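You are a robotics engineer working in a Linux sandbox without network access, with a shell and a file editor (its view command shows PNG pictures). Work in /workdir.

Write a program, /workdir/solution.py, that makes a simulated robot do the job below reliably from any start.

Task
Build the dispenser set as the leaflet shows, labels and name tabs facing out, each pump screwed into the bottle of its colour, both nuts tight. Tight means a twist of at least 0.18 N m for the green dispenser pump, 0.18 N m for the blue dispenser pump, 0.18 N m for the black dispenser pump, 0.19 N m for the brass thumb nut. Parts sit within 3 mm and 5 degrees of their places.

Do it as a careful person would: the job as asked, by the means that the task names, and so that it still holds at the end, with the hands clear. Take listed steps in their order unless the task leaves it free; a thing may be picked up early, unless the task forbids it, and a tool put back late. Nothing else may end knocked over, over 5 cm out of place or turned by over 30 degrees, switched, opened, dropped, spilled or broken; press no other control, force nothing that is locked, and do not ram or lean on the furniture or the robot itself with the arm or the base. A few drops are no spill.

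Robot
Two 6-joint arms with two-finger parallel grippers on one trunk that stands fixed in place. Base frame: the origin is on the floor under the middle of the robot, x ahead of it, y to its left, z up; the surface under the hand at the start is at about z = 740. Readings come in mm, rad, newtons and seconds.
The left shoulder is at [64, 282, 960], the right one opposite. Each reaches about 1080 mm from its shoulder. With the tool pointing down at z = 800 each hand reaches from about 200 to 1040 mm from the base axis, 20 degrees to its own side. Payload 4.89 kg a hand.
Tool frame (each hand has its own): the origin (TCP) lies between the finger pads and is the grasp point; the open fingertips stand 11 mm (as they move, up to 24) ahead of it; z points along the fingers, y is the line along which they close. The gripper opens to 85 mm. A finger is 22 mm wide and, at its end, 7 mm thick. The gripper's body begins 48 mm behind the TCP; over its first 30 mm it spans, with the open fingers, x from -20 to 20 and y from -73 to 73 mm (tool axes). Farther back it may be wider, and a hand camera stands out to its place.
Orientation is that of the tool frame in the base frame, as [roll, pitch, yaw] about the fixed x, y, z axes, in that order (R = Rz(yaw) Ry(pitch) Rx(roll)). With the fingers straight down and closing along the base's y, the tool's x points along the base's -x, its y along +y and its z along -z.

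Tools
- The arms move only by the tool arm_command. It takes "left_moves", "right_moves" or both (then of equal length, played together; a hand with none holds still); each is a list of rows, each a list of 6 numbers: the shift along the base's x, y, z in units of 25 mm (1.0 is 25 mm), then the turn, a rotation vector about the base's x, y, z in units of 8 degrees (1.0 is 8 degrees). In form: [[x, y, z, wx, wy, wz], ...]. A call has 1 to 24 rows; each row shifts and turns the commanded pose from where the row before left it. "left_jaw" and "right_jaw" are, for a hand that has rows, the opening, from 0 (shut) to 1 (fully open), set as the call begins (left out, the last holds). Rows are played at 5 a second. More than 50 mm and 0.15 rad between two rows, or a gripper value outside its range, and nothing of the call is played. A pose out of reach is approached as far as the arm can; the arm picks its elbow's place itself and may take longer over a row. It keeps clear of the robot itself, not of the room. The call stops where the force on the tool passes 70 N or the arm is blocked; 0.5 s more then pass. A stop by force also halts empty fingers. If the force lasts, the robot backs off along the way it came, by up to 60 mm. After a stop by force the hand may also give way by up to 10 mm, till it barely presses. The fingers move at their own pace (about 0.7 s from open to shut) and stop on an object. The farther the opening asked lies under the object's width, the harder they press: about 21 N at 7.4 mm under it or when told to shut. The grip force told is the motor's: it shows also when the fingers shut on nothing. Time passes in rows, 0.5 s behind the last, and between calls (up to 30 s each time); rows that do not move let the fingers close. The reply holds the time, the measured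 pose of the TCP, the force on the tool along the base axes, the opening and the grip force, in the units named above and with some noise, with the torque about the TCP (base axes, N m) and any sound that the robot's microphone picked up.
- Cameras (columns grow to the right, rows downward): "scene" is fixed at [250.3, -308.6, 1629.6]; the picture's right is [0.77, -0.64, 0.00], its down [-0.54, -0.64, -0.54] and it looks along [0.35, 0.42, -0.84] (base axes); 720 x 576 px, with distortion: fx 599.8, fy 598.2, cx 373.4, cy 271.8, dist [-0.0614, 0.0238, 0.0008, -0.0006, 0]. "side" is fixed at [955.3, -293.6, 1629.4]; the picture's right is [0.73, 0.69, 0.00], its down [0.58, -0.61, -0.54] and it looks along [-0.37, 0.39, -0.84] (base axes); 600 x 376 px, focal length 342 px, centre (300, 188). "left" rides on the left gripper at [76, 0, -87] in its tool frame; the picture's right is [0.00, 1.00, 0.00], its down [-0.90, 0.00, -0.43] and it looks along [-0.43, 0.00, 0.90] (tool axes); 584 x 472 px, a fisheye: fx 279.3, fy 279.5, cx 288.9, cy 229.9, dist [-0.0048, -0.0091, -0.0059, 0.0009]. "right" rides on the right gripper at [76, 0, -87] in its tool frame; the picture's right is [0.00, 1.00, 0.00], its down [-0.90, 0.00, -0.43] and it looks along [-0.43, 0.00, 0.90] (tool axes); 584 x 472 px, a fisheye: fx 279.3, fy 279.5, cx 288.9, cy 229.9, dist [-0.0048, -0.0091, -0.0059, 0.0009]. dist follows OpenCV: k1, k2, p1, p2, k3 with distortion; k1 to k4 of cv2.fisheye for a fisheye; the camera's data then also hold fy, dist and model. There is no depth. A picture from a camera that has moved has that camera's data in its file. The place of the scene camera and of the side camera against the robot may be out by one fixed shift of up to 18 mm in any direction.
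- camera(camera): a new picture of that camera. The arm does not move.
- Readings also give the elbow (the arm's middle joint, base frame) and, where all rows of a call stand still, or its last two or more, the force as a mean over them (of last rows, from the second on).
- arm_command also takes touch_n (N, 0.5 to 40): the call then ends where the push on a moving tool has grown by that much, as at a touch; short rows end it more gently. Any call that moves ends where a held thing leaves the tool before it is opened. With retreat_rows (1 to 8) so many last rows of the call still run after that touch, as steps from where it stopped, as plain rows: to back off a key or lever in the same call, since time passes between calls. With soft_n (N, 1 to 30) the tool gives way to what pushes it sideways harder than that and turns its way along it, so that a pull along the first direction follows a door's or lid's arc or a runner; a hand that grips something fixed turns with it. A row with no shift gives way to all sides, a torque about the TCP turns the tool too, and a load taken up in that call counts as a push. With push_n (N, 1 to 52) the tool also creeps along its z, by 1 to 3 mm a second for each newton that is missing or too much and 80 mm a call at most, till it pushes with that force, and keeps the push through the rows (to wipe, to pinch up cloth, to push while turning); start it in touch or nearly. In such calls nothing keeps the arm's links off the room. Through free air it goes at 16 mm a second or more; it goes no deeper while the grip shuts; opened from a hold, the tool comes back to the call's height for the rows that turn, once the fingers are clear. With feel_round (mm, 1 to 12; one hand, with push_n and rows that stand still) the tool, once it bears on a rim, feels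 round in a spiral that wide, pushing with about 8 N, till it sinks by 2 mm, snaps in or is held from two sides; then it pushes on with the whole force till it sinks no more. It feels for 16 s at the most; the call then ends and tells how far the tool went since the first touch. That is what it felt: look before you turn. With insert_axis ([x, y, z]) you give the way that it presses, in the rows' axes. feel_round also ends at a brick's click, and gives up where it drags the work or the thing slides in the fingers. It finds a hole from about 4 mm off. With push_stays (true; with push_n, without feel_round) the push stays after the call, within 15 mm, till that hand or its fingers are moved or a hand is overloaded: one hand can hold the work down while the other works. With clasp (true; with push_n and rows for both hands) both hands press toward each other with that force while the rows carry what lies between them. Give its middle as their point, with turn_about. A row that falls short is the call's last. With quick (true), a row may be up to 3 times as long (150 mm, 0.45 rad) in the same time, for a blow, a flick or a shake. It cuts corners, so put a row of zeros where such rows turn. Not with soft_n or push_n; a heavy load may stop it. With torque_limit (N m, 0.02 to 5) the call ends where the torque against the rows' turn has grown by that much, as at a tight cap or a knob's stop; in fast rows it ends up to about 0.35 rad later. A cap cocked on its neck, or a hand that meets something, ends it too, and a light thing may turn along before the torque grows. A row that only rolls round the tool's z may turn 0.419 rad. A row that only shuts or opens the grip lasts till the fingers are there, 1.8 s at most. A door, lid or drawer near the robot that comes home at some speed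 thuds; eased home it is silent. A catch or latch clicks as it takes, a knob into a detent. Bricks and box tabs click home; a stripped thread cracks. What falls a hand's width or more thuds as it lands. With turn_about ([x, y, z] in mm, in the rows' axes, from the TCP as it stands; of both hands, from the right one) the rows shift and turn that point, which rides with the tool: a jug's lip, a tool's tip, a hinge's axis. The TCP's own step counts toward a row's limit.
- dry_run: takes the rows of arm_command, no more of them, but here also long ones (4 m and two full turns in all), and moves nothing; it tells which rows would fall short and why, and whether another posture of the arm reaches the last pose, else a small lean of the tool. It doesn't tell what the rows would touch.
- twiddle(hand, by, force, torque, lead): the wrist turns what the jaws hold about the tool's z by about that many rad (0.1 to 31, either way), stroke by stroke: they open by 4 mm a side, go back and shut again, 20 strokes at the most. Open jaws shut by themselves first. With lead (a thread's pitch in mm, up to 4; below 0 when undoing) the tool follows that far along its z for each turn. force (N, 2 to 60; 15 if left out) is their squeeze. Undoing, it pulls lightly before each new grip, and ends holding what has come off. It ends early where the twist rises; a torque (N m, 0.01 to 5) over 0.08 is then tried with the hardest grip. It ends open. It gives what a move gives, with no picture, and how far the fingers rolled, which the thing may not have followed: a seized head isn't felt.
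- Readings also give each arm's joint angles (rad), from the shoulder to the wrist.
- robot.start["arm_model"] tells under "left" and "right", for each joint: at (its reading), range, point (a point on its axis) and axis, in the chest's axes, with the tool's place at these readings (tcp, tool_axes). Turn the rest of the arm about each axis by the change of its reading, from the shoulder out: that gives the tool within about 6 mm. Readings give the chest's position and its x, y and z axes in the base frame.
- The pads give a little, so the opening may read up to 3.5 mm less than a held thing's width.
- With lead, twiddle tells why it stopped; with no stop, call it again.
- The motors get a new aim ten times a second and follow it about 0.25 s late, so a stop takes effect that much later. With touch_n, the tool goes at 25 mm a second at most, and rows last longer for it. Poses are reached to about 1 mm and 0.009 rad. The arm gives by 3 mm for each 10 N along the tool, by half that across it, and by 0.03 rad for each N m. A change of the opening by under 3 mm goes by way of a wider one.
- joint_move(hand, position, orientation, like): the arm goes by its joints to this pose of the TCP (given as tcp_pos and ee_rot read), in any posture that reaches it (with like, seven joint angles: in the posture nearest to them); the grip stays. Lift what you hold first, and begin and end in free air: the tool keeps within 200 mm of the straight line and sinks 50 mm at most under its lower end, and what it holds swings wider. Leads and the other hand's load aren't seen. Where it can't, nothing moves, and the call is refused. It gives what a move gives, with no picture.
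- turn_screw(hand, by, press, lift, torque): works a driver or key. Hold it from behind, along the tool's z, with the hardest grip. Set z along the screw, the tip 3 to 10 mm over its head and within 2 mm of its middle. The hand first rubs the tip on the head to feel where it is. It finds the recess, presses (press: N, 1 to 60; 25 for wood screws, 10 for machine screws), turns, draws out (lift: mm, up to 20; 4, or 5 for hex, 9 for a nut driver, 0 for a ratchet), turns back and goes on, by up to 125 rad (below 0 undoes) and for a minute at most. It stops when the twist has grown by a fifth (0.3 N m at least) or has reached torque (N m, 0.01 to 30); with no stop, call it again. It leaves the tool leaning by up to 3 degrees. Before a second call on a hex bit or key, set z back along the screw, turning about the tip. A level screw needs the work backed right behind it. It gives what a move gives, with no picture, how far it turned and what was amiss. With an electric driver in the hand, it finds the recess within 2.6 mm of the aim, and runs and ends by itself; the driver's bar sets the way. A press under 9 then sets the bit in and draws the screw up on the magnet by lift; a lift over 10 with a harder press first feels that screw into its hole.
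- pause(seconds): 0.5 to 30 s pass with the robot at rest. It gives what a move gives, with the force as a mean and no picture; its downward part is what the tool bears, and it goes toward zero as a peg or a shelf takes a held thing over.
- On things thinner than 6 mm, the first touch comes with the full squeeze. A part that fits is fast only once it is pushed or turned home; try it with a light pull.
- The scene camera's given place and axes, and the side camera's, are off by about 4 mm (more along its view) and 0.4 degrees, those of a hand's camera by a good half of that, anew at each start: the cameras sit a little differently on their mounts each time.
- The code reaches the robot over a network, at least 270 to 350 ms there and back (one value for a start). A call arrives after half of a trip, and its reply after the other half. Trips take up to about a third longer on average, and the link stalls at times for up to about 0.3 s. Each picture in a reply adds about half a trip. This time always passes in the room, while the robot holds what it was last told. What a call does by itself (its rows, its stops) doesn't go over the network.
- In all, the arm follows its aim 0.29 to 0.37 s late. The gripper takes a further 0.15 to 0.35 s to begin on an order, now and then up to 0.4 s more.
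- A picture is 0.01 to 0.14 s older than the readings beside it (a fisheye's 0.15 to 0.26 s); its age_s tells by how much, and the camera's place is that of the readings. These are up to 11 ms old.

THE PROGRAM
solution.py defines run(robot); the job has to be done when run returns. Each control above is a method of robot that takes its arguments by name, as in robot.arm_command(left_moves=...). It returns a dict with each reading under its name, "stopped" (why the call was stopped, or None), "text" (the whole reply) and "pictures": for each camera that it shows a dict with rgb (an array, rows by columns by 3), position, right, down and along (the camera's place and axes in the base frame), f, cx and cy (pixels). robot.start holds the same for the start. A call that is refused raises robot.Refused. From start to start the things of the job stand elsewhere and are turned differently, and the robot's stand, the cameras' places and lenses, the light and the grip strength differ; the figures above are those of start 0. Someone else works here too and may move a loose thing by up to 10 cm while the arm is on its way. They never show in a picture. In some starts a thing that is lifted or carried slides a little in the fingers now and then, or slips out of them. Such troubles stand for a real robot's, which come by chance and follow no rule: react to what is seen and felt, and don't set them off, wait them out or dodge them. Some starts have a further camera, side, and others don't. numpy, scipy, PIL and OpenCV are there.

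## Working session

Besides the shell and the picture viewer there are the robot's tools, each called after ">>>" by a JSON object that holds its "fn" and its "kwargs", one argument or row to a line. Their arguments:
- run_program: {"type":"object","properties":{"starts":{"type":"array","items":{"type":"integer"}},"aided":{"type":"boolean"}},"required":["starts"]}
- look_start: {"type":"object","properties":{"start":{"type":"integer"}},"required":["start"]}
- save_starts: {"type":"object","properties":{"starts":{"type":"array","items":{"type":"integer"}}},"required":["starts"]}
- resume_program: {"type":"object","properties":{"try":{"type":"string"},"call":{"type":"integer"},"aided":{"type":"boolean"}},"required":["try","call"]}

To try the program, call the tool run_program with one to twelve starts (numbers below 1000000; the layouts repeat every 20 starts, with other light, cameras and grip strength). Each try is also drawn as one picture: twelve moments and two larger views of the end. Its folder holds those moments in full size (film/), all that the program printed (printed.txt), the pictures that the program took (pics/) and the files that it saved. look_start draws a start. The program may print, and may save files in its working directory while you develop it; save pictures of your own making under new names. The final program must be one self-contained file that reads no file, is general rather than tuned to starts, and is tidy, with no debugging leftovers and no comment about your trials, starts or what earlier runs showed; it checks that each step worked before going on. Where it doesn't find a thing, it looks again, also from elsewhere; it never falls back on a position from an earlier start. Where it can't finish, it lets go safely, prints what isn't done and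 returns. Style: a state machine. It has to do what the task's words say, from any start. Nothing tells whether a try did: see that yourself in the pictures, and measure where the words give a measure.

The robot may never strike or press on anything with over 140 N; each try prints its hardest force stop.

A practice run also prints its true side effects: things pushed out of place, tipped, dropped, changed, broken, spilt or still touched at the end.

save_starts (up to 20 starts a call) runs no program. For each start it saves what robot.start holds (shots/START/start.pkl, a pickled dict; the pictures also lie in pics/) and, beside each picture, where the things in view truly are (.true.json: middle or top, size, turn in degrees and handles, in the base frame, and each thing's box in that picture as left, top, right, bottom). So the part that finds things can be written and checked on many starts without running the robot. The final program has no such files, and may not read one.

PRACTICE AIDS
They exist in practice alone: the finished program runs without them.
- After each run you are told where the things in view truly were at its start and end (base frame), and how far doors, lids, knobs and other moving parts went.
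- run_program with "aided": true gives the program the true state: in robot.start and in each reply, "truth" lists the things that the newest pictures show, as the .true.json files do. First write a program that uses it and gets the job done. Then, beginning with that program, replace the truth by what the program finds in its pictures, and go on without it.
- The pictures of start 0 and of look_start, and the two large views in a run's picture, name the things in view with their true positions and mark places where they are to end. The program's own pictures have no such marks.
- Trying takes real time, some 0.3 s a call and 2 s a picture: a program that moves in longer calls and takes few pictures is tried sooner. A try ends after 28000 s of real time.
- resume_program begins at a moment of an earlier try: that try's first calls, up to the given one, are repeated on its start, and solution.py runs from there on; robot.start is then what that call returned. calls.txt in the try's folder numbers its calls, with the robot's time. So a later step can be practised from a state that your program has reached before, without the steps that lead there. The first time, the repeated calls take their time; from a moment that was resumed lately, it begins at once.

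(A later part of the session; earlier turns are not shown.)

```bash
cd /workdir; cat src/60_bench.py src/70_finding.py
```

```text
# --------------------------------------------------------------------------
# The bench: what stands where, and how a hand gets past it
# --------------------------------------------------------------------------

Transfer = namedtuple("Transfer", "arm grasp source target")

LETTING_GO = 6

# In the base's frame: the table, the base, its posts, the wall, and the neighbours' things on both sides.
TABLE = Solid(2000, 2000, (-100, 0))
PLINTH = Solid((-92, 32), 146, (0, BASE_TOP))
FIXTURES = (TABLE, PLINTH,
            *(Solid(radius, radius, (0, top), radius, level(0, y, 0))
              for y in (-POST_Y, POST_Y) for radius, top in ((6, 114), (3, 130))),
            Solid((300, 500), 2000, 2000),
            Solid((-150, 300), (480, 2000), (0, 110)), Solid((-250, 300), (-2000, -490), (0, 40)))
WORK_AREA = ((-350, 170), (-500, 460))


class Bench:
    def __init__(self, base, arms):
        self.base, self.arms = base, arms
        self.table = base.p[2]
        self.parts = leaflet_parts(base)
        self.fixtures = [solid.moved(base) for solid in FIXTURES]

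    def move_base(self, base):
        """The base has slid, and with it the goals and all that sits in them. Gives that motion."""
        motion, self.base = base @ self.base.inv(), base
        self.fixtures = [solid.moved(base) for solid in FIXTURES]
        for part in self.parts:
            part.goal = motion @ part.goal
            if part.seated:
                part.pose = motion @ part.pose
        return motion

    def partner(self, part, kind):
        return next(other for other in self.parts if isinstance(other, kind) and other.colour == part.colour)

    def leaflets(self):
        """The row of leaning leaflets behind the base, with a gap wherever a part has stood in it."""
        places = [self.base.inv().at(part.stored_at.p) for part in self.parts if part.stored_at]
        cuts = [-900] + [y + side for y in sorted(y for x, y, _ in places if x > 85) for side in (-85, 85)] + [900]
        frame = self.base @ Pose([82, 0, 0], turn(30 * Y))
        return [Solid((-4, 150), span, (0, 320), 0, frame) for span in zip(cuts[::2], cuts[1::2]) if span[0] < span[1]]

    def solids(self, without=None, in_its_turn=False):
        """All that is in the way but for one part, now or when that part's turn has come."""
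        solids = self.fixtures + self.leaflets()
        built = self.parts[:self.parts.index(without)] if in_its_turn else ()
        for part in self.parts:
            pose = part.goal if part in built and not part.seated else part.pose
            if part.stored_at:
                solids += [solid.moved(part.stored_at) for solid in part.stand]
            if pose and part is not without:
                solids += [solid.moved(pose) for solid in part.solids]
        return solids

    def room(self, arm, tool, hand, solids, enough):
        """How far an arm, with these balls for its hand, keeps off the solids and the other arm."""
        other = self.arms[arm is self.arms[0]]
        limbs, hand = arm.limbs(tool), np.c_[tool.at(hand[:, :3]), hand[:, 3]]
        own = np.vstack([limbs, balls(hand[::20, :3], 20)])
        foreign = np.vstack([other.limbs(other.parking), balls([other.parking.at(-80 * Z)], 125)])
        apart = (length(own[:, None, :3] - foreign[:, :3]) - own[:, 3:] - foreign[:, 3]).min()
        return min(apart, clearance(hand, solids, enough), clearance(limbs[8:], solids, enough))

    def can_descend(self, arm, tool, opening, rise, solids):
        """Whether the hand can come straight down to a pose from that far above it."""
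        poses = [tool.shifted(z * Z) for z in np.linspace(0, rise, int(rise / 15) + 2)]
        return (arm.reaches(poses[0]) and arm.reaches(poses[-1])
                and all(self.room(arm, pose, hand_balls(opening), solids, 1.0) >= 0 for pose in poses))

    def route(self, arm, target, hand, solids, lowest):
        """Poses to move through: up, across at the least height that is clear, and down."""
        start = arm.aim
        first = max(start.p[2], target.p[2], self.table + lowest)
        for wanted in (14.0, 7.0, 2.0):
            for height, back in itertools.product(np.arange(first, max(first, self.table + 380) + 1, 20), (0, 70)):
                up, over = start.at_height(height), target.at_height(height)
                track = [up, up.shifted(-back * X), over.shifted(-back * X), over] if back else [up, over]
                poses = (pose for a, b in zip(track, track[1:]) for pose in arm.line(a, b, 75))
                if all(self.room(arm, pose, hand, solids, wanted)
                       >= min(wanted, 0.3 * length(pose.p - up.p), 0.3 * length(pose.p - over.p)) for pose in poses):
                    return track + [target]
        raise Setback(f"the {arm.side} hand has no clear way")

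    def lookout(self, arm, point, distance, bearing, slant):
        """A free pose from which a point is seen about as asked, and how much had to be conceded."""
        solids = self.solids()
        ways = itertools.product((1, 0.75, 0.5), (0, 12), (0, 40, 80))
        for conceded, (share, flatter, further) in enumerate(ways):
            tool = viewpoint(point, distance + further, share * bearing, slant + flatter)
            if arm.reaches(tool) and self.room(arm, tool, hand_balls(85), solids, 15) >= 15:
                return tool, conceded
        return None, 30

    def transfer(self, part, pose, target, entry, solids):
        """The easiest way to take a part from a pose to a target, or None."""
        around = solids + [solid.moved(pose) for solid in part.solids]
        choices = []
        for arm, grasp in itertools.product(self.arms, part.grasps):
            ends = [sorted(((arm.strain(spun @ grasp.pose), spun) for spun in
                            (end @ level(0, 0, 0, spin) for spin in part.spins)), key=lambda pair: pair[0])
                    for end in (pose, target)]
            choices.append((grasp.cost + ends[0][0][0] + ends[1][0][0], arm, grasp, *ends))
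        for cost, arm, grasp, sources, targets in sorted(choices, key=lambda choice: choice[0]):
            if cost == np.inf:
                break
            takes = (source for _, source in sources
                     if self.can_descend(arm, source @ grasp.pose, grasp.opening, part.draw + 50, around))
            puts = (end for _, end in targets if self.can_descend(
                arm, end.shifted(2.5 * Z) @ grasp.pose, grasp.width + LETTING_GO, max(entry + 12, 55), solids))
            for source, end in zip(takes, puts):
                return Transfer(arm, grasp, source, end)
        return None

    def can_take(self, part, pose, solids):
        return self.transfer(part, pose, pose, 0, solids) is not None

    def delivery(self, part, pose):
        """The way to take a part, in its turn, from a pose straight to the set, or None."""
        return self.transfer(part, pose, part.set_on, part.entry, self.solids(part, in_its_turn=True))

    def spare_spots(self, part):
        """Poses in which a part can be set down for a while: in its stand, or on the table with room around it."""
        if part.stand:
            yield from (part.stored_at @ way for way in (Pose(), HALF_TURN) if part.stored_at)
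            return
        solids = self.solids(part)[1:]
        for point in disc(np.array([-200.0, 0, 0]), 350, 30):
            for yaw in (-90, -135, -45, 180, 0, 135, 45, 90)[:max(8 // len(part.spins), 1)]:
                spot = self.base @ level(*point, yaw)
                if -270 < point[0] < 0 and clearance(balls(spot.at(part.skin[::3]), 0), solids, 25) >= 25:
                    yield spot

    def detour(self, part):
        """The way to take a part to a spare spot from which it can be delivered, or None."""
        solids = self.solids(part)
        if self.can_take(part, part.pose, solids):
            for spot in itertools.islice(self.spare_spots(part), 32):
                transfer = self.transfer(part, part.pose, spot, part.draw, solids)
                if transfer and self.delivery(part, spot):
                    return transfer
        return None

    def would_be_hemmed_in(self, part):
        """Whether a part has to be moved aside before the parts ahead of it go in."""
        return bool(part.pose and not part.seated
                    and not self.can_take(part, part.pose, self.solids(part, in_its_turn=True)) and self.detour(part))


# --------------------------------------------------------------------------
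# Finding the parts in pictures
# --------------------------------------------------------------------------

def sight_base(views, near, radius):
    """The best fit of the base within a radius of a point. Its row of pockets also fits one pocket off."""
    guesses = search(base_edges(16), disc(near, radius, 6), Pose(), range(-8, 9, 4), views, 3.6)
    fits = [Fit(base_edges(8), guess @ Pose(pockets * POCKET_PITCH * Y), views, [10, 10, 0, 0, 0, 5])
            for guess in guesses for pockets in range(-2, 3)]
    return max(fits, key=lambda fit: fit.quality * fit.expected, default=None)


def fit_level(part, guess, views, reaches=(6, 4, 2.5, 2)):
    """A part fitted where it rests: it may only have slid and turned."""
    return Fit(part.edges_at(guess), guess, views, [4, 4, 0, 0, 0, 0 if isinstance(part, Nut) else 10], reaches)


def fit_free(part, guess, views, play=1.0):
    """A part fitted in all directions; play scales how far it may be from the guess."""
    spread = play * np.array([3, 3, 3, 3, 3, 0 if isinstance(part, Nut) else 8])
    return Fit(part.edges_at(guess), guess, views, spread, (8, 5, 3, 2, 2), frame=guess)


def sightings(bench, part, views):
    """Where the views seem to show a loose part, as fits, the most convincing first."""
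    grid = bench.base.at(corners(*(np.arange(*span, part.grain) for span in WORK_AREA), [0]))
    taken = [solid.moved(other.pose) for other in bench.parts if other.pose and other is not part
             for solid in other.solids]
    fits = []
    for rest, yaws in part.rests:
        places = part.likely(grid, rest, views)
        for solid in taken:
            places = places[solid.distance(places + rest.at(part.core[0])) > 11]
        for guess in search(part.edges_at(rest)[::int(part.grain) // 2 + 1], places, rest, yaws, views, 0.6 * part.grain, 4):
            near = [view for view in views if view.shows(guess.at(part.core[0]), 0.7 * part.grain)]
            turns = np.array([0, -0.5, 0.5]) * (yaws[1] - yaws[0]) if len(yaws) > 1 else [0]
            if len(near) > 1:
                tries = [fit_level(part, guess.turned(angle * Z), near) for angle in turns]
                fits.append(max(tries, key=lambda fit: fit.quality))
    return sorted((fit for fit in fits if fit.best_quality > 0.45), key=lambda fit: -fit.best_quality)


def measure(part, guess, views):
    """The pose of a part from close views of it, or None if they don't show it near the guess."""
    fit = fit_level(part, guess, views, (10, 7, 4, 2.5, 2))
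    free = fit_free(part, fit.pose, views)
    if free.quality > fit.quality + 0.12:
        fit = free
    if fit.best_quality < 0.6 or fit.doubt[:2].max() > 1.5:
        return None
    return part.right_way_round(fit.pose, views)


def hold_in(view, part, hold):
    """How a part sits in the fingers: as it was taken, unless the view clearly shows that it slid."""
    pose = view.tool @ hold
    fit = Fit(part.edges, pose, [view], [3, 1, 3, 1, 4, 1], (12, 8, 5, 3, 2, 2), frame=view.tool @ Pose(15 * Z))
    match, = fit.matches
    if fit.quality < 0.6 or fit.expected < 15:
        return hold
    slide = abs(match.misses(pose)) * length(pose.at(match.point) - view.pose.p) / view.focal[0]
    return view.tool.inv() @ fit.pose if np.percentile(slide, 75) > 1.8 and np.percentile(slide, 35) > 0.8 else hold
```

```bash
cd /workdir; cat src/80_job.py
```

```text
# --------------------------------------------------------------------------
# The job, as a state machine
# --------------------------------------------------------------------------

TIGHT_NM = 0.19
BOTTLE_PLAY = 26.0
OVER_ALL_PARTS = 195.0
MOST_SETBACKS = 8

# In the base's frame: (point, distance, bearing, slant) of the looks over the bench, and
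# (x, y, z, yaw, lean) of the hand for the close looks at the base, which also calibrate the cameras.
SURVEY_LOOKS = {"left": (((-90, 300, 70), 300, 0, 42), ((-250, 240, 70), 300, -135, 40),
                         ((-190, 290, 70), 300, 75, 42), ((-10, 310, 70), 300, 85, 42)),
                "right": (((-80, -370, 0), 340, 20, 15), ((-210, -260, 0), 330, 0, 15),
                          ((-190, 0, 0), 310, 0, 15), ((-60, -280, 60), 280, -70, 25))}
BASE_LOOKS = ((-30, 60, 230, 35, 10), (-30, 0, 170, 0, 25), (-45, 0, 80, 75, 0), (-45, 0, 80, 0, 0),
              (-45, 0, 80, -75, 0))
SEARCH_SPOTS = ((-200, 0), (-200, 280), (-200, -280), (0, 290), (0, -290), (-30, 0))


class State(enum.Enum):
    SURVEY = enum.auto()
    CHOOSE = enum.auto()
    FIND = enum.auto()
    PICK = enum.auto()
    PLACE = enum.auto()
    CHECK = enum.auto()
    SCREW = enum.auto()
    STRAIGHTEN = enum.auto()
    REVIEW = enum.auto()
    RECOVER = enum.auto()
    END = enum.auto()


class Job:
    """Each state is a method of its name, which gives the next state. A setback leads to RECOVER."""

    def __init__(self, robot):
        self.robot = robot
        self.arms = (Arm(robot, "left"), Arm(robot, "right"))
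        self.arm = self.arms[1]
        self.bench = None
        self.part = None
        self.transfer = None
        self.hold = None
        self.reviewed = False
        self.setbacks = Counter()

    def run(self):
        state = State.SURVEY
        while state is not State.END:
            try:
                state = self.step(state)
            except (Setback, self.robot.Refused) as trouble:
                print(f"{state.name}: {trouble}".split(";")[0])
                self.setbacks[self.part] += 1
                state = State.RECOVER if self.setbacks[self.part] <= MOST_SETBACKS else State.END
        self.finish()

    def step(self, state):
        return getattr(self, state.name.lower())()

    # ---- moving and looking ----

    def use(self, arm):
        """One arm works at a time, while the other waits out of the way."""
        if arm is not self.arm:
            self.travel(self.arm.parking)
            self.arm = arm

    def travel(self, target, opening=None):
        """An empty hand goes over all parts, in case one has been moved; a load is carried low."""
        arm, load = self.arm, self.part if self.hold else None
        hand = [hand_balls(round(width)) for width in (arm.opening, opening) if width is not None]
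        if load:
            hand.append(balls(self.hold.at(load.skin), 0))
        lowest = OVER_ALL_PARTS if not load and length((target.p - arm.aim.p)[:2]) > 60 else 0
        route = self.bench.route(arm, target, np.vstack(hand), self.bench.solids(load), lowest)
        if opening is not None and route[0].p[2] > arm.aim.p[2] + 5:
            arm.move(route.pop(0))
        arm.move(*route, speed=150 if load else 220, opening=opening)

    def look_round(self, point, distance, slant, spread):
        """Views of a point from the robot's side, and from that far round it to the left and right."""
        plans = {arm: [self.bench.lookout(arm, point, distance, side * spread, slant) for side in (-1, 0, 1)]
                 for arm in self.arms}
        self.use(min(self.arms, key=lambda arm: sum(conceded for _, conceded in plans[arm]) - 8 * (arm is self.arm)))
        views = []
        for tool, _ in plans[self.arm]:
            if tool:
                self.travel(tool, FULL_OPENING)
                views.append(self.arm.look())
        return views

    def follow_base(self, views):
        """The base stands loose, so see whether it has slid. Gives its motion."""
        bench = self.bench
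        fit = Fit(base_edges(5), bench.base, views, [3, 3, 0, 0, 0, 1.5], (8, 5, 3, 2, 2))
        if fit.quality < 0.3:
            fit = sight_base(views, bench.base.p, 110)
        ends = np.outer((-POST_Y, POST_Y), Y)
        if fit and fit.quality > 0.4 and fit.expected > 60:
            if length(fit.pose.at(ends) - bench.base.at(ends)).max() > (0.6 if len(views) > 1 else 2):
                return bench.move_base(fit.pose)
        return Pose()

    def holding(self, width):
        return self.arm.opening > 1 and -3.6 < self.arm.opening - width < 2

    def let_go(self):
        arm = self.arm
        self.part.pose, self.hold = arm.pose @ self.hold, None
        arm.grip(arm.opening + LETTING_GO)
        self.rise()

    def rise(self):
        """Lift the open hand clear of the part."""
        arm = self.arm
        arm.move(arm.aim.at_height(max(self.over(arm.aim).p[2], arm.aim.p[2] + 10)), speed=80)

    def over(self, tool):
        """The pose above a grasp in which the fingers are clear of the part."""
        return tool.shifted((self.part.top(self.part.pose) + 22 - tool.at(fingertip(0) * Z)[2]) * Z)

    def reach_down(self, tool):
        """Bring the open fingers down round the part, by feel."""
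        arm = self.arm
        if arm.feel(tool.p - arm.aim.p, 4, speed=25) and arm.pose.p[2] > tool.p[2] + 3:
            raise Setback(f"the fingers met something over the {self.part.name}")
        arm.settle(tool, within=0.6)

    def close_on(self, width):
        self.arm.grip(0)
        if not self.holding(width):
            raise Setback(f"the fingers did not close on the {self.part.name}")

    # ---- SURVEY: find the base, calibrate both hands on it, and find the parts ----

    def survey(self):
        base = self.find_base()
        self.arms[0].move(self.arms[0].parking)
        self.bench, self.arm = Bench(base, self.arms), self.arms[1]
        views, base_views = [], []
        for arm in reversed(self.arms):
            self.use(arm)
            for point, *way in SURVEY_LOOKS[arm.side]:
                self.travel(base @ viewpoint(np.array(point, float), *way), FULL_OPENING)
                views.append(arm.look())
            for x, y, z, yaw, lean in BASE_LOOKS:
                self.travel(base @ Pose([x, y * arm.outward, z], pointing_down(yaw * arm.outward, lean)), 0)
                base_views.append(arm.look())
            arm.calibrate(views + base_views)
        fit = Fit(base_edges(5), base, base_views + views, [10, 10, 10, 0, 0, 5], (8, 6, 4, 3, 2, 2),
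                  mounts=[arm.mount for arm in self.arms])
        if fit.quality < 0.75:
            raise Setback("the base could not be measured")
        self.bench = Bench(fit.pose, self.arms)
        self.take_stock(views)
        return State.CHOOSE

    def find_base(self):
        """The base, as seen from where the hands are or else from further to the middle."""
        views = []
        for x in (None, 560, 740):
            for arm in self.arms:
                if x:
                    arm.move(arm.aim.at_height(1080), Pose([x, 210 * arm.outward, 1080], pointing_down()))
                views.append(arm.look())
            fit = sight_base(views, [720, 0, 740], 260)
            if fit and fit.best_quality > 0.45:
                return fit.pose
        raise Setback("the base is nowhere to be seen")

    def take_stock(self, views):
        for part in self.bench.parts:
            fits = sightings(self.bench, part, views)
            alike = [fit.pose for fit in fits if fit.best_quality > 0.65] if isinstance(part, Nut) else []
            if alike:
                self.note(part, min(alike, key=lambda pose: length(pose.p - part.goal.p)))
            elif fits:
                self.note(part, fits[0].pose)
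            part.measured = bool(fits) and fits[0].best_quality > 0.65 and not isinstance(part, Bottle)

    def note(self, part, pose):
        """Keep where a part has been seen. Its stand is with it if it rests as it does there."""
        part.pose, part.last_seen = pose, pose.p
        if pose.tilt < 3 and abs(pose.p[2] - self.bench.table - part.rests[0].pose.p[2]) < 3:
            part.stored_at = pose

    # ---- CHOOSE: the next part in the leaflet's order, unless another needs seeing to first ----

    def choose(self):
        waiting = [part for part in self.bench.parts if not part.finished]
        if not waiting:
            return State.END if self.reviewed else State.REVIEW
        missing = [part for part in waiting if not part.pose]
        ahead = waiting[1:3] if not missing and not waiting[0].seated else []
        self.part = (missing or [part for part in ahead if self.bench.would_be_hemmed_in(part)] or waiting)[0]
        return State.CHECK if self.part.seated else State.PICK if self.part.measured else State.FIND

    # ---- FIND: look closely at each place where the part seems to be ----

    def find(self):
        part = self.part
        for guess in self.guesses():
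            part.pose = guess
            views = self.look_round(guess.at(part.core[0]), 200, 40 if isinstance(part, (Bottle, Tab)) else 25, 90)
            part.pose = measure(part, guess, views) if len(views) > 1 else None
            if part.pose:
                self.note(part, part.pose)
                part.measured, part.seated = True, self.sits(part, part.pose)
                return State.CHOOSE
        self.setbacks[part] += MOST_SETBACKS // 2
        raise Setback(f"the {part.name} is nowhere to be seen")

    def guesses(self):
        """Where the part is thought to be, then what is seen near its last place, then further off."""
        part, bench = self.part, self.bench
        if part.pose:
            yield part.pose
        spots = [bench.base.at([x, y, 40]) for x, y in SEARCH_SPOTS]
        if part.last_seen is not None:
            last = np.r_[part.last_seen[:2], bench.table + 40]
            spots = [last] + sorted(spots, key=lambda spot: length(spot - last))
        for spot in spots:
            views = self.look_round(spot, 280, 35 if isinstance(part, Bottle) else 22, 70)
            if len(views) > 1:
                yield from [fit.pose for fit in sightings(bench, part, views)[:2]]

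    # ---- PICK: look again from just above the part, take it and lift it out ----

    def pick(self):
        part, bench = self.part, self.bench
        its_turn = all(other.finished for other in bench.parts[:bench.parts.index(part)])
        self.transfer = (its_turn and bench.delivery(part, part.pose)) or bench.detour(part)
        if not self.transfer:
            raise Setback(f"no hand can take the {part.name}")
        arm, grasp, part.pose, _ = self.transfer
        self.use(arm)
        in_the_set = length(part.pose.p - part.set_on.p) < 15
        if in_the_set:
            self.travel(self.over(part.pose @ grasp.pose), grasp.opening)
        else:
            part.pose = self.last_look(grasp)
        tool = part.pose @ grasp.pose
        arm.move(self.over(tool).shifted(-12 * Z), speed=60)
        self.reach_down(tool)
        self.close_on(grasp.width)
        self.hold = grasp.pose.inv().shifted(arm.pose.step_to(tool)[:3] * [1, 0, 1])
        arm.move(arm.aim.shifted((part.entry + 5 if in_the_set else part.draw) * Z), speed=60)
        return State.PLACE

    def last_look(self, grasp):
        """Go over the part and give its pose as seen from there."""
        part, arm = self.part, self.arm
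        over = self.over(part.pose @ grasp.pose)
        if isinstance(part, Bottle):
            aslant = over.R[2, 0] < 0.05
            self.travel(over if aslant else self.over(Pose(part.pose.p, pointing_down(over.yaw + 180))), grasp.opening)
            fit = Fit(part.edges, part.pose, [arm.look()], [3, 3, 0, 0, 0, 0])
            seen = part.pose if fit.quality > 0.3 and length(fit.pose.p - part.pose.p) < 3 else None
            if seen and not aslant:
                self.travel(over)
        else:
            self.travel(over, grasp.opening)
            seen = measure(part, part.pose, [arm.look()])
        if not seen or length(part.pose.step_to(seen) / [6, 6, 6, 20, 20, 20]) > 1:
            raise Setback(f"the {part.name} is not where it was")
        return seen

    # ---- PLACE: carry the part to its target, feel it in and let go ----

    def place(self):
        part, arm, target = self.part, self.arm, self.transfer.target
        for_good = length(target.p - part.set_on.p) < 1
        entry = part.entry if for_good else part.draw
        self.travel(target.shifted(max(entry + 5, 50) * Z) @ self.hold.inv())
        view = arm.look()
        self.hold = hold_in(view, part, self.hold)
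        if for_good:
            target = self.follow_base([view]) @ target
            self.transfer = self.transfer._replace(target=target)
        if for_good and isinstance(part, Pump):
            target = Pose(np.r_[self.bench.partner(part, Bottle).pose.at(84 * Z)[:2], target.p[2]], target.R)
        if for_good and isinstance(part, Trough):
            self.lay_in(target @ self.hold.inv())
        else:
            self.insert(target @ self.hold.inv(), entry)
        self.let_go()
        part.pose, part.seated, part.measured, part.turned = target, for_good, False, 0.0
        return State.CHECK if for_good else State.FIND

    def insert(self, seat, entry):
        """Lower the hand to its seat. Where the part catches on a rim, lift it and try just beside."""
        part, arm = self.part, self.arm
        arm.move(seat.shifted(entry * Z), speed=60)
        if entry > 60 and arm.feel((14 - entry) * Z, 3, speed=25) and arm.pose.p[2] > seat.p[2] + 20:
            raise Setback(f"the tube of the {part.name} does not go in")
        untried = disc(np.zeros(3), 2.6, 0.6)
        for attempt in range(12):
            spot = seat.shifted(untried[0]).at_height(arm.aim.p[2] + 4 * (attempt > 0))
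            if attempt:
                arm.move(arm.aim.at_height(spot.p[2]), spot, speed=40)
            arm.settle(spot, self.hold.at(part.guides))
            arm.feel((seat.p[2] - 5 - arm.aim.p[2]) * Z, 6)
            caught = (arm.pose.p - seat.p) * [1, 1, 0]
            if attempt % 4 == 0 and arm.pose.p[2] > seat.p[2] + part.sunk and not isinstance(part, (Pump, Trough)):
                arm.play([arm.aim] * 3, push_n=8, feel_round=3, insert_axis=[0, 0, -1])
            if not self.holding(self.transfer.grasp.width):
                raise Setback(f"the {part.name} has slipped out")
            if arm.pose.p[2] < seat.p[2] + part.sunk:
                return
            untried = untried[1:][length(untried[1:] - caught) > 1.0]
            if not len(untried):
                break
        raise Setback(f"the {part.name} does not go in")

    def lay_in(self, seat):
        """The trough is held by one end. That end goes in first; drawn to its wall and wagged, the other follows."""
        arm, inward = self.arm, unit(((seat @ self.hold).p - seat.p) * [1, 1, 0])
        self.insert(seat.shifted(1.5 * inward), self.part.entry)
        arm.play([arm.aim.shifted(-back * inward).turned(angle * Z)
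                  for back, angle in np.repeat([(3, 0), (2, 1.2), (2, -1.2), (2, 0)], 3, axis=0)])

    # ---- CHECK: see that the part sits in its place ----

    def check(self):
        part = self.part
        seen = self.seen_in_set(part, [self.arm.look()]) if part.thread and not part.tight else None
        if not self.sits(part, seen):
            seen = self.seen_in_set(part, self.look_at_set(part))
        if not self.sits(part, seen):
            later = self.bench.parts[self.bench.parts.index(part) + 1:]
            if not part.turned and (isinstance(part, (Trough, Tab)) or not any(other.seated for other in later)):
                part.lose(part.goal.p)
                part.pose = seen
            raise Setback(f"the {part.name} does not sit in its place")
        if isinstance(part, Bottle):
            part.pose = seen
        if part.thread and not part.tight:
            return State.SCREW
        if isinstance(part, Pump):
            return State.STRAIGHTEN
        if isinstance(part, Bar):
            self.measure_bottles()
        part.finished = True
        return State.CHOOSE

    def look_at_set(self, part):
        if isinstance(part, Bottle):
            views = self.look_round(part.goal.at([0, 0, 70]), 200, 55, 30)
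        else:
            views = self.look_round(part.goal.at(part.core[0]), 200, 35, 45)
        if views:
            self.follow_base(views)
        return views

    def seen_in_set(self, part, views):
        """The pose in which the views show a part that has been put in, or None."""
        if not views:
            return None
        fit = fit_free(part, part.pose, views, 0.25)
        if fit.best_quality < 0.4:
            return None
        return part.right_way_round(fit.pose, views) if isinstance(part, Bottle) else fit.pose

    def sits(self, part, pose):
        """Whether that is the part's place for now. A bottle's last few degrees are left to STRAIGHTEN."""
        if not pose:
            return False
        place = part.goal if part.tight else part.set_on.shifted(-part.pitch * part.turned / 360 * Z)
        askew = 0 if part.thread else abs(wrap(pose.yaw - place.yaw, 360 / len(part.spins)))
        raised = abs(pose.at(part.guides)[:, 2] - place.p[2]).max()
        return max(length(pose.p - place.p), raised) < 3 and pose.tilt < 5 and askew < (30 if isinstance(part, Bottle) else 5)

    def measure_bottles(self):
        """The bar may have nudged the bottles, and the pumps have to hit their necks."""
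        bottles = [part for part in self.bench.parts if isinstance(part, Bottle)]
        views = self.look_at_set(bottles[1])
        for bottle in bottles:
            seen = self.seen_in_set(bottle, views)
            if self.sits(bottle, seen):
                bottle.pose = seen

    # ---- SCREW: turn a nut or a pump down, stroke by stroke, till it is tight ----

    def screw(self):
        part = self.part
        arm, grasp = self.go_over_thread(), part.turning
        while part.turned < part.thread + 720:
            self.take_thread()
            first = arm.posture(arm.pose).roll
            part.tight = self.stroke()
            angle = first - arm.posture(arm.pose).roll
            part.turned += angle
            height = max(part.pose.p[2] - part.pitch * angle / 360, part.goal.p[2])
            if part.tight and isinstance(part, Pump):
                arm.twist(-BOTTLE_PLAY, step=5, rest=2)
                angle -= BOTTLE_PLAY
            part.pose = part.pose.turned(-angle * Z).at_height(height)
            arm.grip(grasp.opening)
            if part.tight or isinstance(part, Pump):
                self.rise()
            if part.tight:
                return State.CHECK
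        part.turned = 0.0
        raise Setback(f"the {part.name} does not get tight")

    def go_over_thread(self):
        part = self.part
        over = self.over(part.pose @ part.turning.pose)
        self.use(max(self.arms, key=lambda arm: min(arm.posture(over).spare, 30) + (arm is self.arm)))
        self.travel(self.over(self.wound_back()), part.turning.opening)
        return self.arm

    def wound_back(self):
        """The grasp on a threaded part that leaves the wrist the most room to turn it clockwise."""
        part, arm = self.part, self.arm
        tools = [part.pose.turned(yaw * Z) @ part.turning.pose for yaw in part.turning_yaws]
        limit = ROLL_LIMIT - (2 if part.turned < part.thread - 60 else BOTTLE_PLAY + 5)
        return max((tool for tool in tools if arm.posture(tool).roll < limit), key=lambda tool: arm.posture(tool).roll)

    def take_thread(self):
        arm, tool, width = self.arm, self.wound_back(), self.part.turning.width
        arm.twist(arm.posture(arm.aim).roll - arm.posture(tool).roll)
        if arm.aim.p[2] > tool.p[2] + 3:
            self.reach_down(tool)
        else:
            arm.play([arm.aim.at_height(tool.p[2])])
        self.close_on(width)

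    def stroke(self):
        """Turn the held part as far as the wrist goes, slowly near its seat. Tells whether it got tight."""
        part, arm = self.part, self.arm

        def left():
            return arm.posture(arm.aim).roll + ROLL_LIMIT

        if part.turned == 0:
            arm.play([arm.aim.shifted(-1.2 * Z)])
        end = arm.posture(arm.aim).roll - (part.thread - 70 - part.turned)
        for _ in range(40):
            if left() < 4 or arm.torque > 0.1:
                break
            free = min(arm.posture(arm.aim).roll - end, left())
            if free > 5:
                stop = arm.twist(free, pitch=part.pitch, rest=2, torque_limit=0.15)
            else:
                stop = arm.twist(min(left(), 60), step=3, pitch=part.pitch, rest=2, torque_limit=0.1)
            if stop and left() > 7:
                arm.twist(4, step=2.1, rest=2)
        return self.tighten(left())

    def tighten(self, room):
        """Turn on in small steps till the twist, as a mean of three readings, is well over what is asked.

        Where the fingers slip before that, a smaller margin will do.
        """
        twists, most = [], 0.0
        for _ in range(int(min(room, 80) / 2)):
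            self.arm.twist(2, rest=2)
            twists.append(self.arm.torque)
            most = max(most, sum(twists[-3:]) / 3)
            if most > TIGHT_NM + 0.07:
                return True
        return most > TIGHT_NM + 0.03

    # ---- STRAIGHTEN: a bottle turns along with its pump, so turn its label back to the front ----

    def straighten(self):
        pump = self.part
        bottle = self.bench.partner(pump, Bottle)
        for _ in range(4):
            seen = self.seen_in_set(bottle, self.look_at_set(bottle))
            if not seen:
                break
            bottle.pose = seen
            askew = wrap(seen.yaw - bottle.goal.yaw)
            if abs(askew) < 2.5:
                pump.finished = True
                return State.CHOOSE
            angle = np.clip(askew, -BOTTLE_PLAY, BOTTLE_PLAY)
            arm = self.go_over_thread()
            self.take_thread()
            arm.twist(angle, step=3, rest=2)
            pump.pose = pump.pose.turned(-angle * Z)
            arm.grip(pump.turning.opening)
            self.rise()
        raise Setback(f"the label of the {bottle.name} does not face out")

    # ---- REVIEW: look the whole set over, and check again what seems amiss ----

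    def review(self):
        views = self.look_round(self.bench.base.at([-30, 0, 70]), 250, 45, 35)
        self.reviewed = True
        for part in self.bench.parts:
            seen = self.seen_in_set(part, views)
            if not self.sits(part, seen):
                part.finished = False
            elif isinstance(part, Bottle) and abs(wrap(seen.yaw - part.goal.yaw)) > 3.5:
                self.bench.partner(part, Pump).finished = False
        return State.CHOOSE

    # ---- RECOVER: back off, and try again with a fresh look ----

    def recover(self):
        arm, part = self.arm, self.part
        if not part:
            arm.move(arm.aim.at_height(arm.parking.p[2]), arm.parking)
            return State.SURVEY
        if self.hold and arm.grip(0) and self.holding(self.transfer.grasp.width):
            clear = (self.transfer.target @ self.hold.inv()).p[2] + part.entry + 5
            arm.move(arm.aim.at_height(max(clear, arm.aim.p[2] + 5)), speed=40)
            if self.setbacks[part] % 2 == 0:
                self.aim_at_spare_spot()
            return State.PLACE
        if self.hold:
            part.lose((arm.pose @ self.hold).p)
            self.hold = None
        part.measured = False
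        arm.grip(arm.opening + LETTING_GO)
        arm.move(arm.aim.at_height(max(arm.aim.p[2], self.bench.table + OVER_ALL_PARTS)), speed=80)
        return State.CHOOSE

    def aim_at_spare_spot(self):
        """Have the held part set down, so that it can be taken anew."""
        part, solids = self.part, self.bench.solids(self.part)
        opening = self.transfer.grasp.width + LETTING_GO
        for spot in itertools.islice(self.bench.spare_spots(part), 100):
            for way in (spot @ level(0, 0, 0, spin) for spin in part.spins):
                if self.bench.can_descend(self.arm, way.shifted(2.5 * Z) @ self.hold.inv(), opening, 60, solids):
                    self.transfer = self.transfer._replace(target=way)
                    return

    # ---- the end: empty hands, out of the way, and a word on what is left ----

    def finish(self):
        for deed in (self.put_load_down, self.withdraw) if self.bench else ():
            try:
                deed()
            except (Setback, self.robot.Refused) as trouble:
                print(f"END: {trouble}")
        left = [part.name for part in self.bench.parts if not part.finished] if self.bench else ["everything"]
        print(f"Not done: {', '.join(left)}." if left else "The dispenser set is built.")

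    def put_load_down(self):
        if self.hold:
            self.aim_at_spare_spot()
            self.travel(self.transfer.target.shifted((self.part.draw + 10) * Z) @ self.hold.inv())

    def withdraw(self):
        arm = self.arm
        if self.hold:
            arm.feel((self.bench.table - arm.aim.p[2]) * Z, 4, speed=25)
            self.let_go()
        arm.grip(arm.opening + LETTING_GO)
        self.travel(arm.parking)


def run(robot):
    Job(robot).run()
```

```bash
cd /workdir/dev; cat build logged.py hooks.py rec.py ds.py ed.py; cat lg rng tq
```

```text
#!/bin/bash
cd /workdir
if [ "$1" = dev ]; then
printf "import sys; sys.path.insert(0,'/workdir/dev')\nimport logged\n$2\nrun=logged.run\n" > solution.py
else
cat src/*.py > solution.py
fi
python3 -c "import ast;ast.parse(open('solution.py').read())"
"""Development wrapper: the real Job, with a log. The truth is only written to the log."""
from core import *
import core,io,traceback
from rec import Rec
from aid import myname,tpose
SCREW=True; RESUME=None; HOOK=None; LIMIT=2400; SKIP=False
class Logged(Job):
    def __init__(s,robot):
        robot.start.setdefault('arm_model',pickle.load(open('/workdir/shots/6/start.pkl','rb'))['arm_model'])
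        super().__init__(Rec(robot)); s.t0=time.time()
    def true(s,part,near):
        ts=[t for t in s.robot.now if myname(t["name"])==part.name or ('nut' in t['name'] and 'nut' in part.name)]
        return min(ts,key=lambda t:length(np.array(t['centre'])-near)) if ts else None
    def tell(s,w,part,pose):
        t=s.true(part,pose.p if pose else part.goal.p)
        s.robot.note('  BELIEF',w,part.name,pose,'| TRUE',t and (tpose(t),t['tilt']))
    def step(s,state):
        s.robot.tag=f"{state.name} {s.part.name if s.part and state is not State.CHOOSE else ''}"
        s.robot.note('STATE',s.robot.tag,s.robot.last['time_s'],round(time.time()-s.t0),round(time.process_time()))
        s.dump(state)
        if time.time()-s.t0>LIMIT: print('WATCHDOG'); return State.END
        if state is State.SCREW and not SCREW: s.part.finished=True; s.reviewed=True; return State.CHOOSE
        try: return super().step(state)
        except (Setback,s.robot.Refused) as e: s.robot.note('SETBACK',e); print(f'#{s.robot.n}',end=' '); raise
    def dump(s,state):
        class P(pickle.Pickler):
            def persistent_id(_,o):
                if o is s.robot: return 'robot'
                if isinstance(o,View): return 'none'
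                if isinstance(o,dict) and 'time_s' in o: return 'reply'
        b=io.BytesIO(); P(b).dump((state,vars(s)))
        with open('states.pkl','ab') as f: pickle.dump((s.robot.n,b.getvalue()),f)
    def resume(s,run,n):
        state,v=restore(run,n,s.robot); vars(s).update(v); s.t0=time.time(); s.robot.n=n
        s.dump=lambda st: None
        def first(): del s.survey,s.dump; s.cal(); return state
        s.survey=first
    def cal(s): pickle.dump(dict(base=(s.bench.base.p,s.bench.base.R),left=s.arms[0].mount.error,right=s.arms[1].mount.error,offset=[a.offset for a in s.arms]),open('cal.pkl','wb'))
    def take_stock(s,views):
        s.robot.note('BASE',s.bench.base,round(Fit.last.quality,2),[a.mount.error for a in s.arms],[a.offset for a in s.arms]); s.cal()
        super().take_stock(views)
        keep=s.robot.now; s.robot.now=[t for P in s.robot.shots for t in P['truth'] or ()]
        for p in s.bench.parts: s.tell('stock m=%d'%p.measured,p,p.pose)
        s.robot.now=keep
    def guesses(s):
        g=super().guesses()
        if not SKIP: yield from g; return
        n0=len(s.robot.shots); lr=s.look_round; k=0
        def look_round(pt,d,*a):
            nonlocal k; k+=d>250
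            if k>1: raise EOFError
            return lr(pt,d,*a)
        s.look_round=look_round
        try: yield from g
        except EOFError:
            p=s.part; t=s.true(p,p.last_seen); print('SKIP',p.name,t and (t['centre'],t['yaw'],t['tilt']))
            s.robot.tag='fallen '+p.name
            if t: lr(np.array(t['centre']),200,25,90)
            p.finished=True; p.pose=None; s.reviewed=True
            if isinstance(p,Bottle): s.bench.partner(p,Pump).finished=True
            raise Setback('skipped')
        finally: del s.look_round
    def last_look(s,g):
        try: o=super().last_look(g)
        except Setback: s.tell('over-miss',s.part,s.part.pose); raise
        s.tell('over',s.part,o); return o
    def seen_in_set(s,p,v):
        o=super().seen_in_set(p,v); s.tell('set',p,o); return o
def restore(run,n,robot):
    with open(glob.glob(f'/workdir/runs/{run}*/states.pkl')[0],'rb') as f:
        got=None
        while f.peek(1):
            k,b=pickle.load(f)
            if k==n: got=b
    class U(pickle.Unpickler):
        def persistent_load(_,k): return {'robot':robot,'none':None,'reply':robot.start}[k]
    return U(io.BytesIO(got)).load()
def spy(j):
    fi=Fit.__init__
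    def init(s,*a,**k): fi(s,*a,**k); Fit.last=s
    Fit.__init__=init
    def q(): f=Fit.last; return f'q {f.quality:.2f} {f.best_quality:.2f} n {f.expected:.0f}'
    m,h,t=core.measure,core.hold_in,j.tell
    def measure(p,g,v):
        o=m(p,g,v)
        if len(v)>1: j.tell('measure',p,o)
        return o
    def hold_in(v,p,hold):
        o=h(v,p,hold); j.tell('held'+(' SLID' if o is not hold else ''),p,v.tool@o); j.robot.note('  HOLDFIT',(v.tool@hold).step_to(Fit.last.pose),'EXP',v.tool@hold); return o
    core.measure,core.hold_in=measure,hold_in
    Logged.tell0=Logged.tell
    Logged.tell=lambda s,w,p,pose: s.tell0(w+('' if 'stock' in w else ' '+q()),p,pose)
def run(robot):
    j=(HOOK or Logged)(robot); spy(j)
    if RESUME: j.resume(*RESUME)
    try: j.run()
    except Exception: traceback.print_exc(file=sys.stdout)
    print(f'calls {j.robot.n} real {time.time()-j.t0:.0f} cpu {time.process_time():.0f}')
"""Development only: drop parts on purpose to get pictures of fallen parts; test that threads stay tight."""
from logged import *
import logged,os,re,random
def start_no():
    m=re.search(r'start(\d+)',os.getcwd()); return int(m[1]) if m else None
def drop(s,rng):
    arm,part=s.arm,s.part
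    tgt=s.transfer.target.shifted(max(part.entry+5,50)*Z)@s.hold.inv()
    hand=np.vstack([hand_balls(round(arm.opening)),balls(s.hold.at(part.skin),0)])
    tr=[arm.aim]+s.bench.route(arm,tgt,hand,s.bench.solids(part),0)
    poses=[p for a,b in zip(tr,tr[1:]) if length(a.step_to(b))>.01 for p in arm.line(a,b,150)]
    k=max(int(len(poses)*rng.uniform(.1,.9)),1); k0=max(k-2,0)
    if k0: arm.play(poses[:k0])
    s.robot.note('DROP',part.name,poses[k-1]@s.hold)
    arm.play(poses[k0:k+2],arm.opening+8)
    raise Setback('dropped on purpose '+part.name)
class Data(Logged):
    def take_stock(s,v):
        super().take_stock(v); r=s.rng=random.Random(); P=s.bench.parts; k=r.randrange(3); bar=r.random()<.3
        s.drop={P[k].name,P[6+k].name,P[6+(k+1)%3].name}|{p.name for p in P[11:]+P[4:6]}|{p.name for p,q in ((P[3],bar),(P[10],r.random()<.6),(P[6+(k+2)%3],bar)) if q}
        s.reviewed=True
    def place(s):
        if s.part.name in s.drop: s.fell=s.part; drop(s,s.rng)
        return super().place()
    def find(s):
        p=s.part
        if getattr(s,'fell',None) is not p: return super().find()
        s.robot.tag='search '+p.name; s.look_round(np.r_[p.last_seen[:2],s.bench.table+40],280,35 if isinstance(p,Bottle) else 22,70)
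        s.robot.now=[t for P in s.robot.shots[-3:] for t in P['truth'] if 'tilt' in t and t['centre'] not in getattr(s,'old',[])]
        t=s.true(p,p.last_seen); print('FELL',p.name,t and (t['centre'],t.get('yaw'),t['tilt']))
        s.robot.tag='fallen '+p.name
        if t: s.old=getattr(s,'old',[])+[t['centre']]; s.look_round(np.array(t['centre']),200,25,90)
        p.finished=True; p.pose=None
        return State.CHOOSE
    def step(s,state):
        if state is State.SCREW: s.part.finished=True; return State.CHOOSE
        return super().step(state)
    def measure_bottles(s): pass
class Tight(Logged):
    def review(s):
        out=super().review()
        for p in s.bench.parts[4:9:2]:
            s.part=p; s.robot.note('STATE RETIGHT',p.name); arm=s.go_over_thread(); arm.look(); s.tell('before',p,p.pose)
            if isinstance(p,Pump): s.tell('before',s.bench.partner(p,Bottle),p.pose)
            s.take_thread(); ok=s.tighten(50); arm.grip(p.turning.opening); s.rise(); arm.look(); s.tell('after %s'%ok,p,p.pose)
            if isinstance(p,Pump): s.tell('after',s.bench.partner(p,Bottle),p.pose)
        return State.END
def mixed(robot):
    n=start_no(); print('cwd',os.getcwd()[-30:])
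    return (Data if (n%2 if n is not None else random.random()<.5) else Tight)(robot)
import pickle,time
class Rec:
    """Development wrapper: logs calls, keeps pictures with readings and truth."""
    def __init__(s,r):
        s.r=r; s.start=r.start; s.Refused=r.Refused; s.last=r.start; s.shots=[]; s.tag=''; s.n=0; s.log=open('log.txt','w'); s.T={}
        s._truth(r.start)
    def _truth(s,o):
        ts=o.get('truth') or []
        for t in ts: s.T[t['name']]=t
        s.now=ts
    def note(s,*a): print(f'#{s.n}',*a,file=s.log,flush=True)
    def __getattr__(s,name):
        def f(**k):
            o=getattr(s.r,name)(**k); s.n+=1; s._truth(o)
            if name=='camera':
                P=dict(o['pictures'][k['camera']]); P.update(cam=k['camera'],tag=s.tag,n=s.n,truth=o.get('truth'),read={a:b for a,b in s.last.items() if a not in('pictures','text','arm_model','truth')})
                P.pop('rgb'); s.shots.append(P)
                with open('meta.pkl','ab') as fh: pickle.dump(P,fh)
                s.note('  shot',len(s.shots)-1,k['camera'],s.tag)
            elif 'time_s' in o:
                s.last=o
                hs=[h for h in('left','right') if h+'_moves' in k or k.get('hand')==h]
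                extra={a:b for a,b in o.items() if not a.startswith(('left','right','chest','stopped')) and a not in('text','time_s','truth','pictures')}
                for h in hs:
                    s.note('  ',name[:3],h[0],len(k.get(h+'_moves',[])),{a:(round(b,2) if isinstance(b,float) else b) for a,b in k.items() if 'moves' not in a} or '',o[h+'_tcp_pos'],o[h+'_ee_rot'],'w',o[h+'_width'],'g',o[h+'_grip_force'],'F',o.get(h+'_mean force',o[h+'_wrist_force']),'T',o[h+'_ft_torque'],(o['stopped'] or '')[:150],extra or '')
                if not hs and extra: s.note('  ',name,extra)
            return o
        return f
    def save(s): pass
from core import *
from aid import myname,tpose
RUNS=['011_start%d'%s for s in (104,105,109,110,114,117,118)]
class DS:
    def __init__(s,run):
        s.run=run; s.S=load(run); c=pickle.load(open(f'/workdir/runs/{run}/cal.pkl','rb')); s.base=Pose(*c['base']); s.M={h:Mount() for h in('left','right')}
        for h in s.M: s.M[h].error=c[h]
        s.V={}; s.off=dict(zip(('left','right'),c.get('offset',(0,0))))
    def view(s,i):
        if i not in s.V: v=s.V[i]=mkview(s.S[i],s.M); v.i=i; v.tool=v.tool.shifted(s.off[v.P['cam']])
        return s.V[i]
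    def tagged(s,tag): return [s.view(i) for i,P in enumerate(s.S) if P['tag'].startswith(tag)]
    def groups(s,tag=''):
        out=[]
        for i,P in enumerate(s.S):
            if out and out[-1][0]==P['tag'] and P['n']-s.S[i-1]['n']<7: out[-1][1].append(i)
            else: out.append((P['tag'],[i]))
        return [(t,[s.view(i) for i in g]) for t,g in out if t.startswith(tag)]
    def truths(s,v,name): return [t for t in v.P['truth'] if myname(t['name'])==name or ('nut' in name and 'nut' in t['name'])]
    def true(s,v,name):
        tool=toolof(v.P['read'],v.P['cam']); ts=s.truths(v,name)
        return tpose(min(ts,key=lambda t:length(np.array(t['centre'])-tool.p))) if ts else None
    def state(s,n):
        """The job as it was at the last state that began by call n."""
        import logged
        ks=[]
        with open(f'/workdir/runs/{s.run}/states.pkl','rb') as f:
            while f.peek(1): ks.append(pickle.load(f)[0])
        class R: start=pickle.load(open('/workdir/shots/6/start.pkl','rb'))
        st,v=logged.restore(s.run,max(k for k in ks if k<=n),R); j=Job.__new__(Job); vars(j).update(v); return j
import glob
def F(n): return glob.glob(f'/workdir/src/{n}*')[0] if isinstance(n,int) else '/workdir/'+n
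def sub(n,a,b):
    f=F(n); s=open(f).read(); assert a in s,(f,a); open(f,'w').write(s.replace(a,b))
def between(n,a,b,new):
    f=F(n); s=open(f).read(); i=s.index(a); j=s.index(b,i+1) if b else len(s); open(f,'w').write(s[:i]+new+s[j:])
#!/bin/bash
d=/workdir/runs/$1_start$2; [ -d $d ] || d=$(ls -d /workdir/runs/$1* | head -1)
cat $d/log.txt | grep -v "pump head" | sed -E "s/the force on the tool changed by.*//; s/  */ /g; s/stopped in row ([0-9]+) \([a-z ]*\):/STOP\1/; s/dispenser //; s/ None$//; s/'//g; s/, /,/g; s/\.0([],])/\1/g; s/\[-?[23]\.[0-9]*,-?0[.0-9]*,/[/; s/(left|right)_jaw/jaw/; s/; the commanded.*//; s/push_n: [0-9]*,feel_round: [0-9.]*,insert_axis: .0,0,-1./FEEL/; s/the (left|right) tool went since the first touch/went/"
#!/bin/bash
/workdir/dev/lg $1 $2 | awk -v a=$3 -v b=$4 '{n=substr($1,2)+0} n>=a && n<=b' | sed -E 's/arm //; s/ T \[[^]]*\]//; s/the torque grew.*//; s/BELIEF //; s/ yaw / /g; s/ tilt / t/g; s/ g ([0-9]+)\.[0-9]/ g\1/' | grep -v -E "STATE CHOOSE" | cut -c1-${5:-150}
#!/bin/bash
# run start 'STATE pattern'
/workdir/dev/lg $1 $2 | awk -v p="STATE $3" '/STATE/{f=($0~p)} f' | grep -E "arm|STATE|pause" | sed -E 's/.*STATE/STATE/; s/^#([0-9]+) arm . ([0-9]+) .*\[(-?[0-9.]+)\] w ([0-9.]+) g ([0-9]+)[.0-9]* .*T \[.*,(-?[0-9.]+)\].*/\2:\3:w\4:g\5:\6/; s/^#[0-9]+ pause /p/' | tr '\n' ' ' | cut -c1-${4:-1500}; echo
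```

```bash
cd /workdir/dev; cat core.py fal.py vw.py; ls ../runs | tail -30; df -h /workdir | tail -1
```

```text
import glob,pickle,sys,time
for _f in sorted(glob.glob('/workdir/src/*.py')): exec(compile(open(_f).read(),_f,'exec'))
from vw import load,mont
np.set_printoptions(precision=2,suppress=True,linewidth=160)
def toolof(r,h): return Pose(r[h+'_tcp_pos'],Rotation.from_euler('xyz',r[h+'_ee_rot']).as_matrix())
def mkview(P,M): 
    h=P['cam']; v=View(P,M[h],toolof(P['read'],h),P['read'][h+'_width']); v.P=P; return v
def disp(v): return np.clip(v.rgb*190,0,255).astype(np.uint8)
def draw(v,items=(),fits=(),box=None,s=2):
    im=disp(v); im[v.clear==0]=im[v.clear==0]//2+np.array([40,0,40],np.uint8)
    x0,y0=0,0
    if box is not None:
        c=v.project(np.array(box[0],float)); w=box[1]; x0,y0=int(c[0]-w),int(c[1]-w)
        im=cv2.warpAffine(im,np.float32([[1,0,-x0],[0,1,-y0]]),(2*w,2*w))
    im=cv2.resize(im,None,fx=s,fy=s,interpolation=cv2.INTER_CUBIC)
    def pt(p,c):
        for u in p: cv2.circle(im,tuple(int(round(a)) for a in (u-[x0,y0]+.5)*s-.5),1 if s>1 else 0,c,-1)
    for e,pose in items:
        pt(v.project(pose.at(e.point[e.showing(pose.inv().at(v.pose.p))])),(255,0,0))
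    for f in fits:
        for m in f.matches:
            if m.view is v: pt(m.target,(0,255,255))
    return im
def plane(v,o,a,b,w,h,res,oo=(0,0),sg=(1,1),step=10,gain=1):
    from cam import grid
    i,j=np.meshgrid((np.arange(int(w/res))*res-w/2),(np.arange(int(h/res))*res-h/2))
    P=np.array(o,float)+i[...,None]*np.array(a,float)+j[...,None]*np.array(b,float)
    return grid(sample(disp(v),v.project(P),cv2.INTER_CUBIC),w,h,res,step,gain,oo,sg)
from ds import *
def fallen(kind=''):
    for f in sorted(glob.glob('/workdir/runs/01[2-9]_*/log.txt')):
        run=f.split('/')[3]
        if 'fallen' not in open(f).read(): continue
        d=DS(run)
        for t,vs in d.groups('fallen'):
            name=t[7:]
            if kind in name:
                ts=[t for v in vs for t in d.truths(v,name) if 'tilt' in t]; c=vs[1].pose.at(200*Z)
                if ts: yield d,name,vs,min(ts,key=lambda t:length((t['centre']-c)[:2]))
if __name__=='__main__':
    ims=[];L=[]; w=int(sys.argv[2])
    for d,name,vs,T in fallen(sys.argv[1]):
        for k in map(int,sys.argv[5]):
            ims.append(draw(vs[k],box=(T['centre'],w),s=int(sys.argv[3]))); L.append(f"{d.run[9:]} {name[:3]} z{T['centre'][2]:.0f} t{T['tilt']}")
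    mont(ims,int(sys.argv[4]),labels=L)
import pickle,cv2,numpy as np,sys
import glob,os
class Lazy(dict):
    def __missing__(s,k):
        if k=='rgb': return cv2.imread(s['file'])[...,::-1]
        raise KeyError(k)
def load(run):
    d=(glob.glob(f'/workdir/runs/{run}') or glob.glob(f'/workdir/runs/{run}*'))[0]
    if os.path.exists(d+'/shots.pkl'): return pickle.load(open(d+'/shots.pkl','rb'))
    S=[]
    with open(d+'/meta.pkl','rb') as f:
        while f.peek(1): S.append(Lazy(pickle.load(f)))
    fs=sorted(glob.glob(d+'/pics/*.png'),key=lambda x:int(os.path.basename(x).split('_')[0]))[-len(S):]
    for P,f in zip(S,fs): P['file']=f
    return S
def mont(ims,cols=3,out='/workdir/v/a.png',labels=None,scale=1):
    ims=[cv2.resize(np.ascontiguousarray(i[...,::-1]) if i.ndim==3 else cv2.cvtColor(i,cv2.COLOR_GRAY2BGR),None,fx=scale,fy=scale,interpolation=cv2.INTER_CUBIC if scale>=1 else cv2.INTER_AREA) for i in ims]
    H=max(i.shape[0] for i in ims); W=max(i.shape[1] for i in ims)
    rows=(len(ims)+cols-1)//cols
    M=np.zeros((rows*H,min(cols,len(ims))*W,3),np.uint8)
    for k,i in enumerate(ims):
        cv2.putText(i,str(labels[k] if labels else k),(4,16),0,.55,(0,255,255),1)
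        M[k//cols*H:k//cols*H+i.shape[0],k%cols*W:k%cols*W+i.shape[1]]=i
    cv2.imwrite(out,M)
if __name__=='__main__':
    S=load(sys.argv[1]); idx=[int(x) for x in sys.argv[2].split(',')]
    mont([S[i]['rgb'] for i in idx],int(sys.argv[3]) if len(sys.argv)>3 else 3,labels=[f"{i} {S[i].get('tag','')}" for i in idx],out='/workdir/v/'+(sys.argv[4] if len(sys.argv)>4 else 'a')+'.png')
012_start200
012_start201
012_start207
012_start209
012_start212
012_start219
013_start222
013_start223
013_start224
013_start225
013_start226
013_start228
013_start230
013_start231
013_start233
013_start234
013_start236
013_start239
014_start212
014_start300
014_start301
014_start302
014_start303
014_start304
014_start305
014_start307
014_start309
014_start310
014_start311
014_start313
/dev/vda        252G  5.6G   76G   7% /
```

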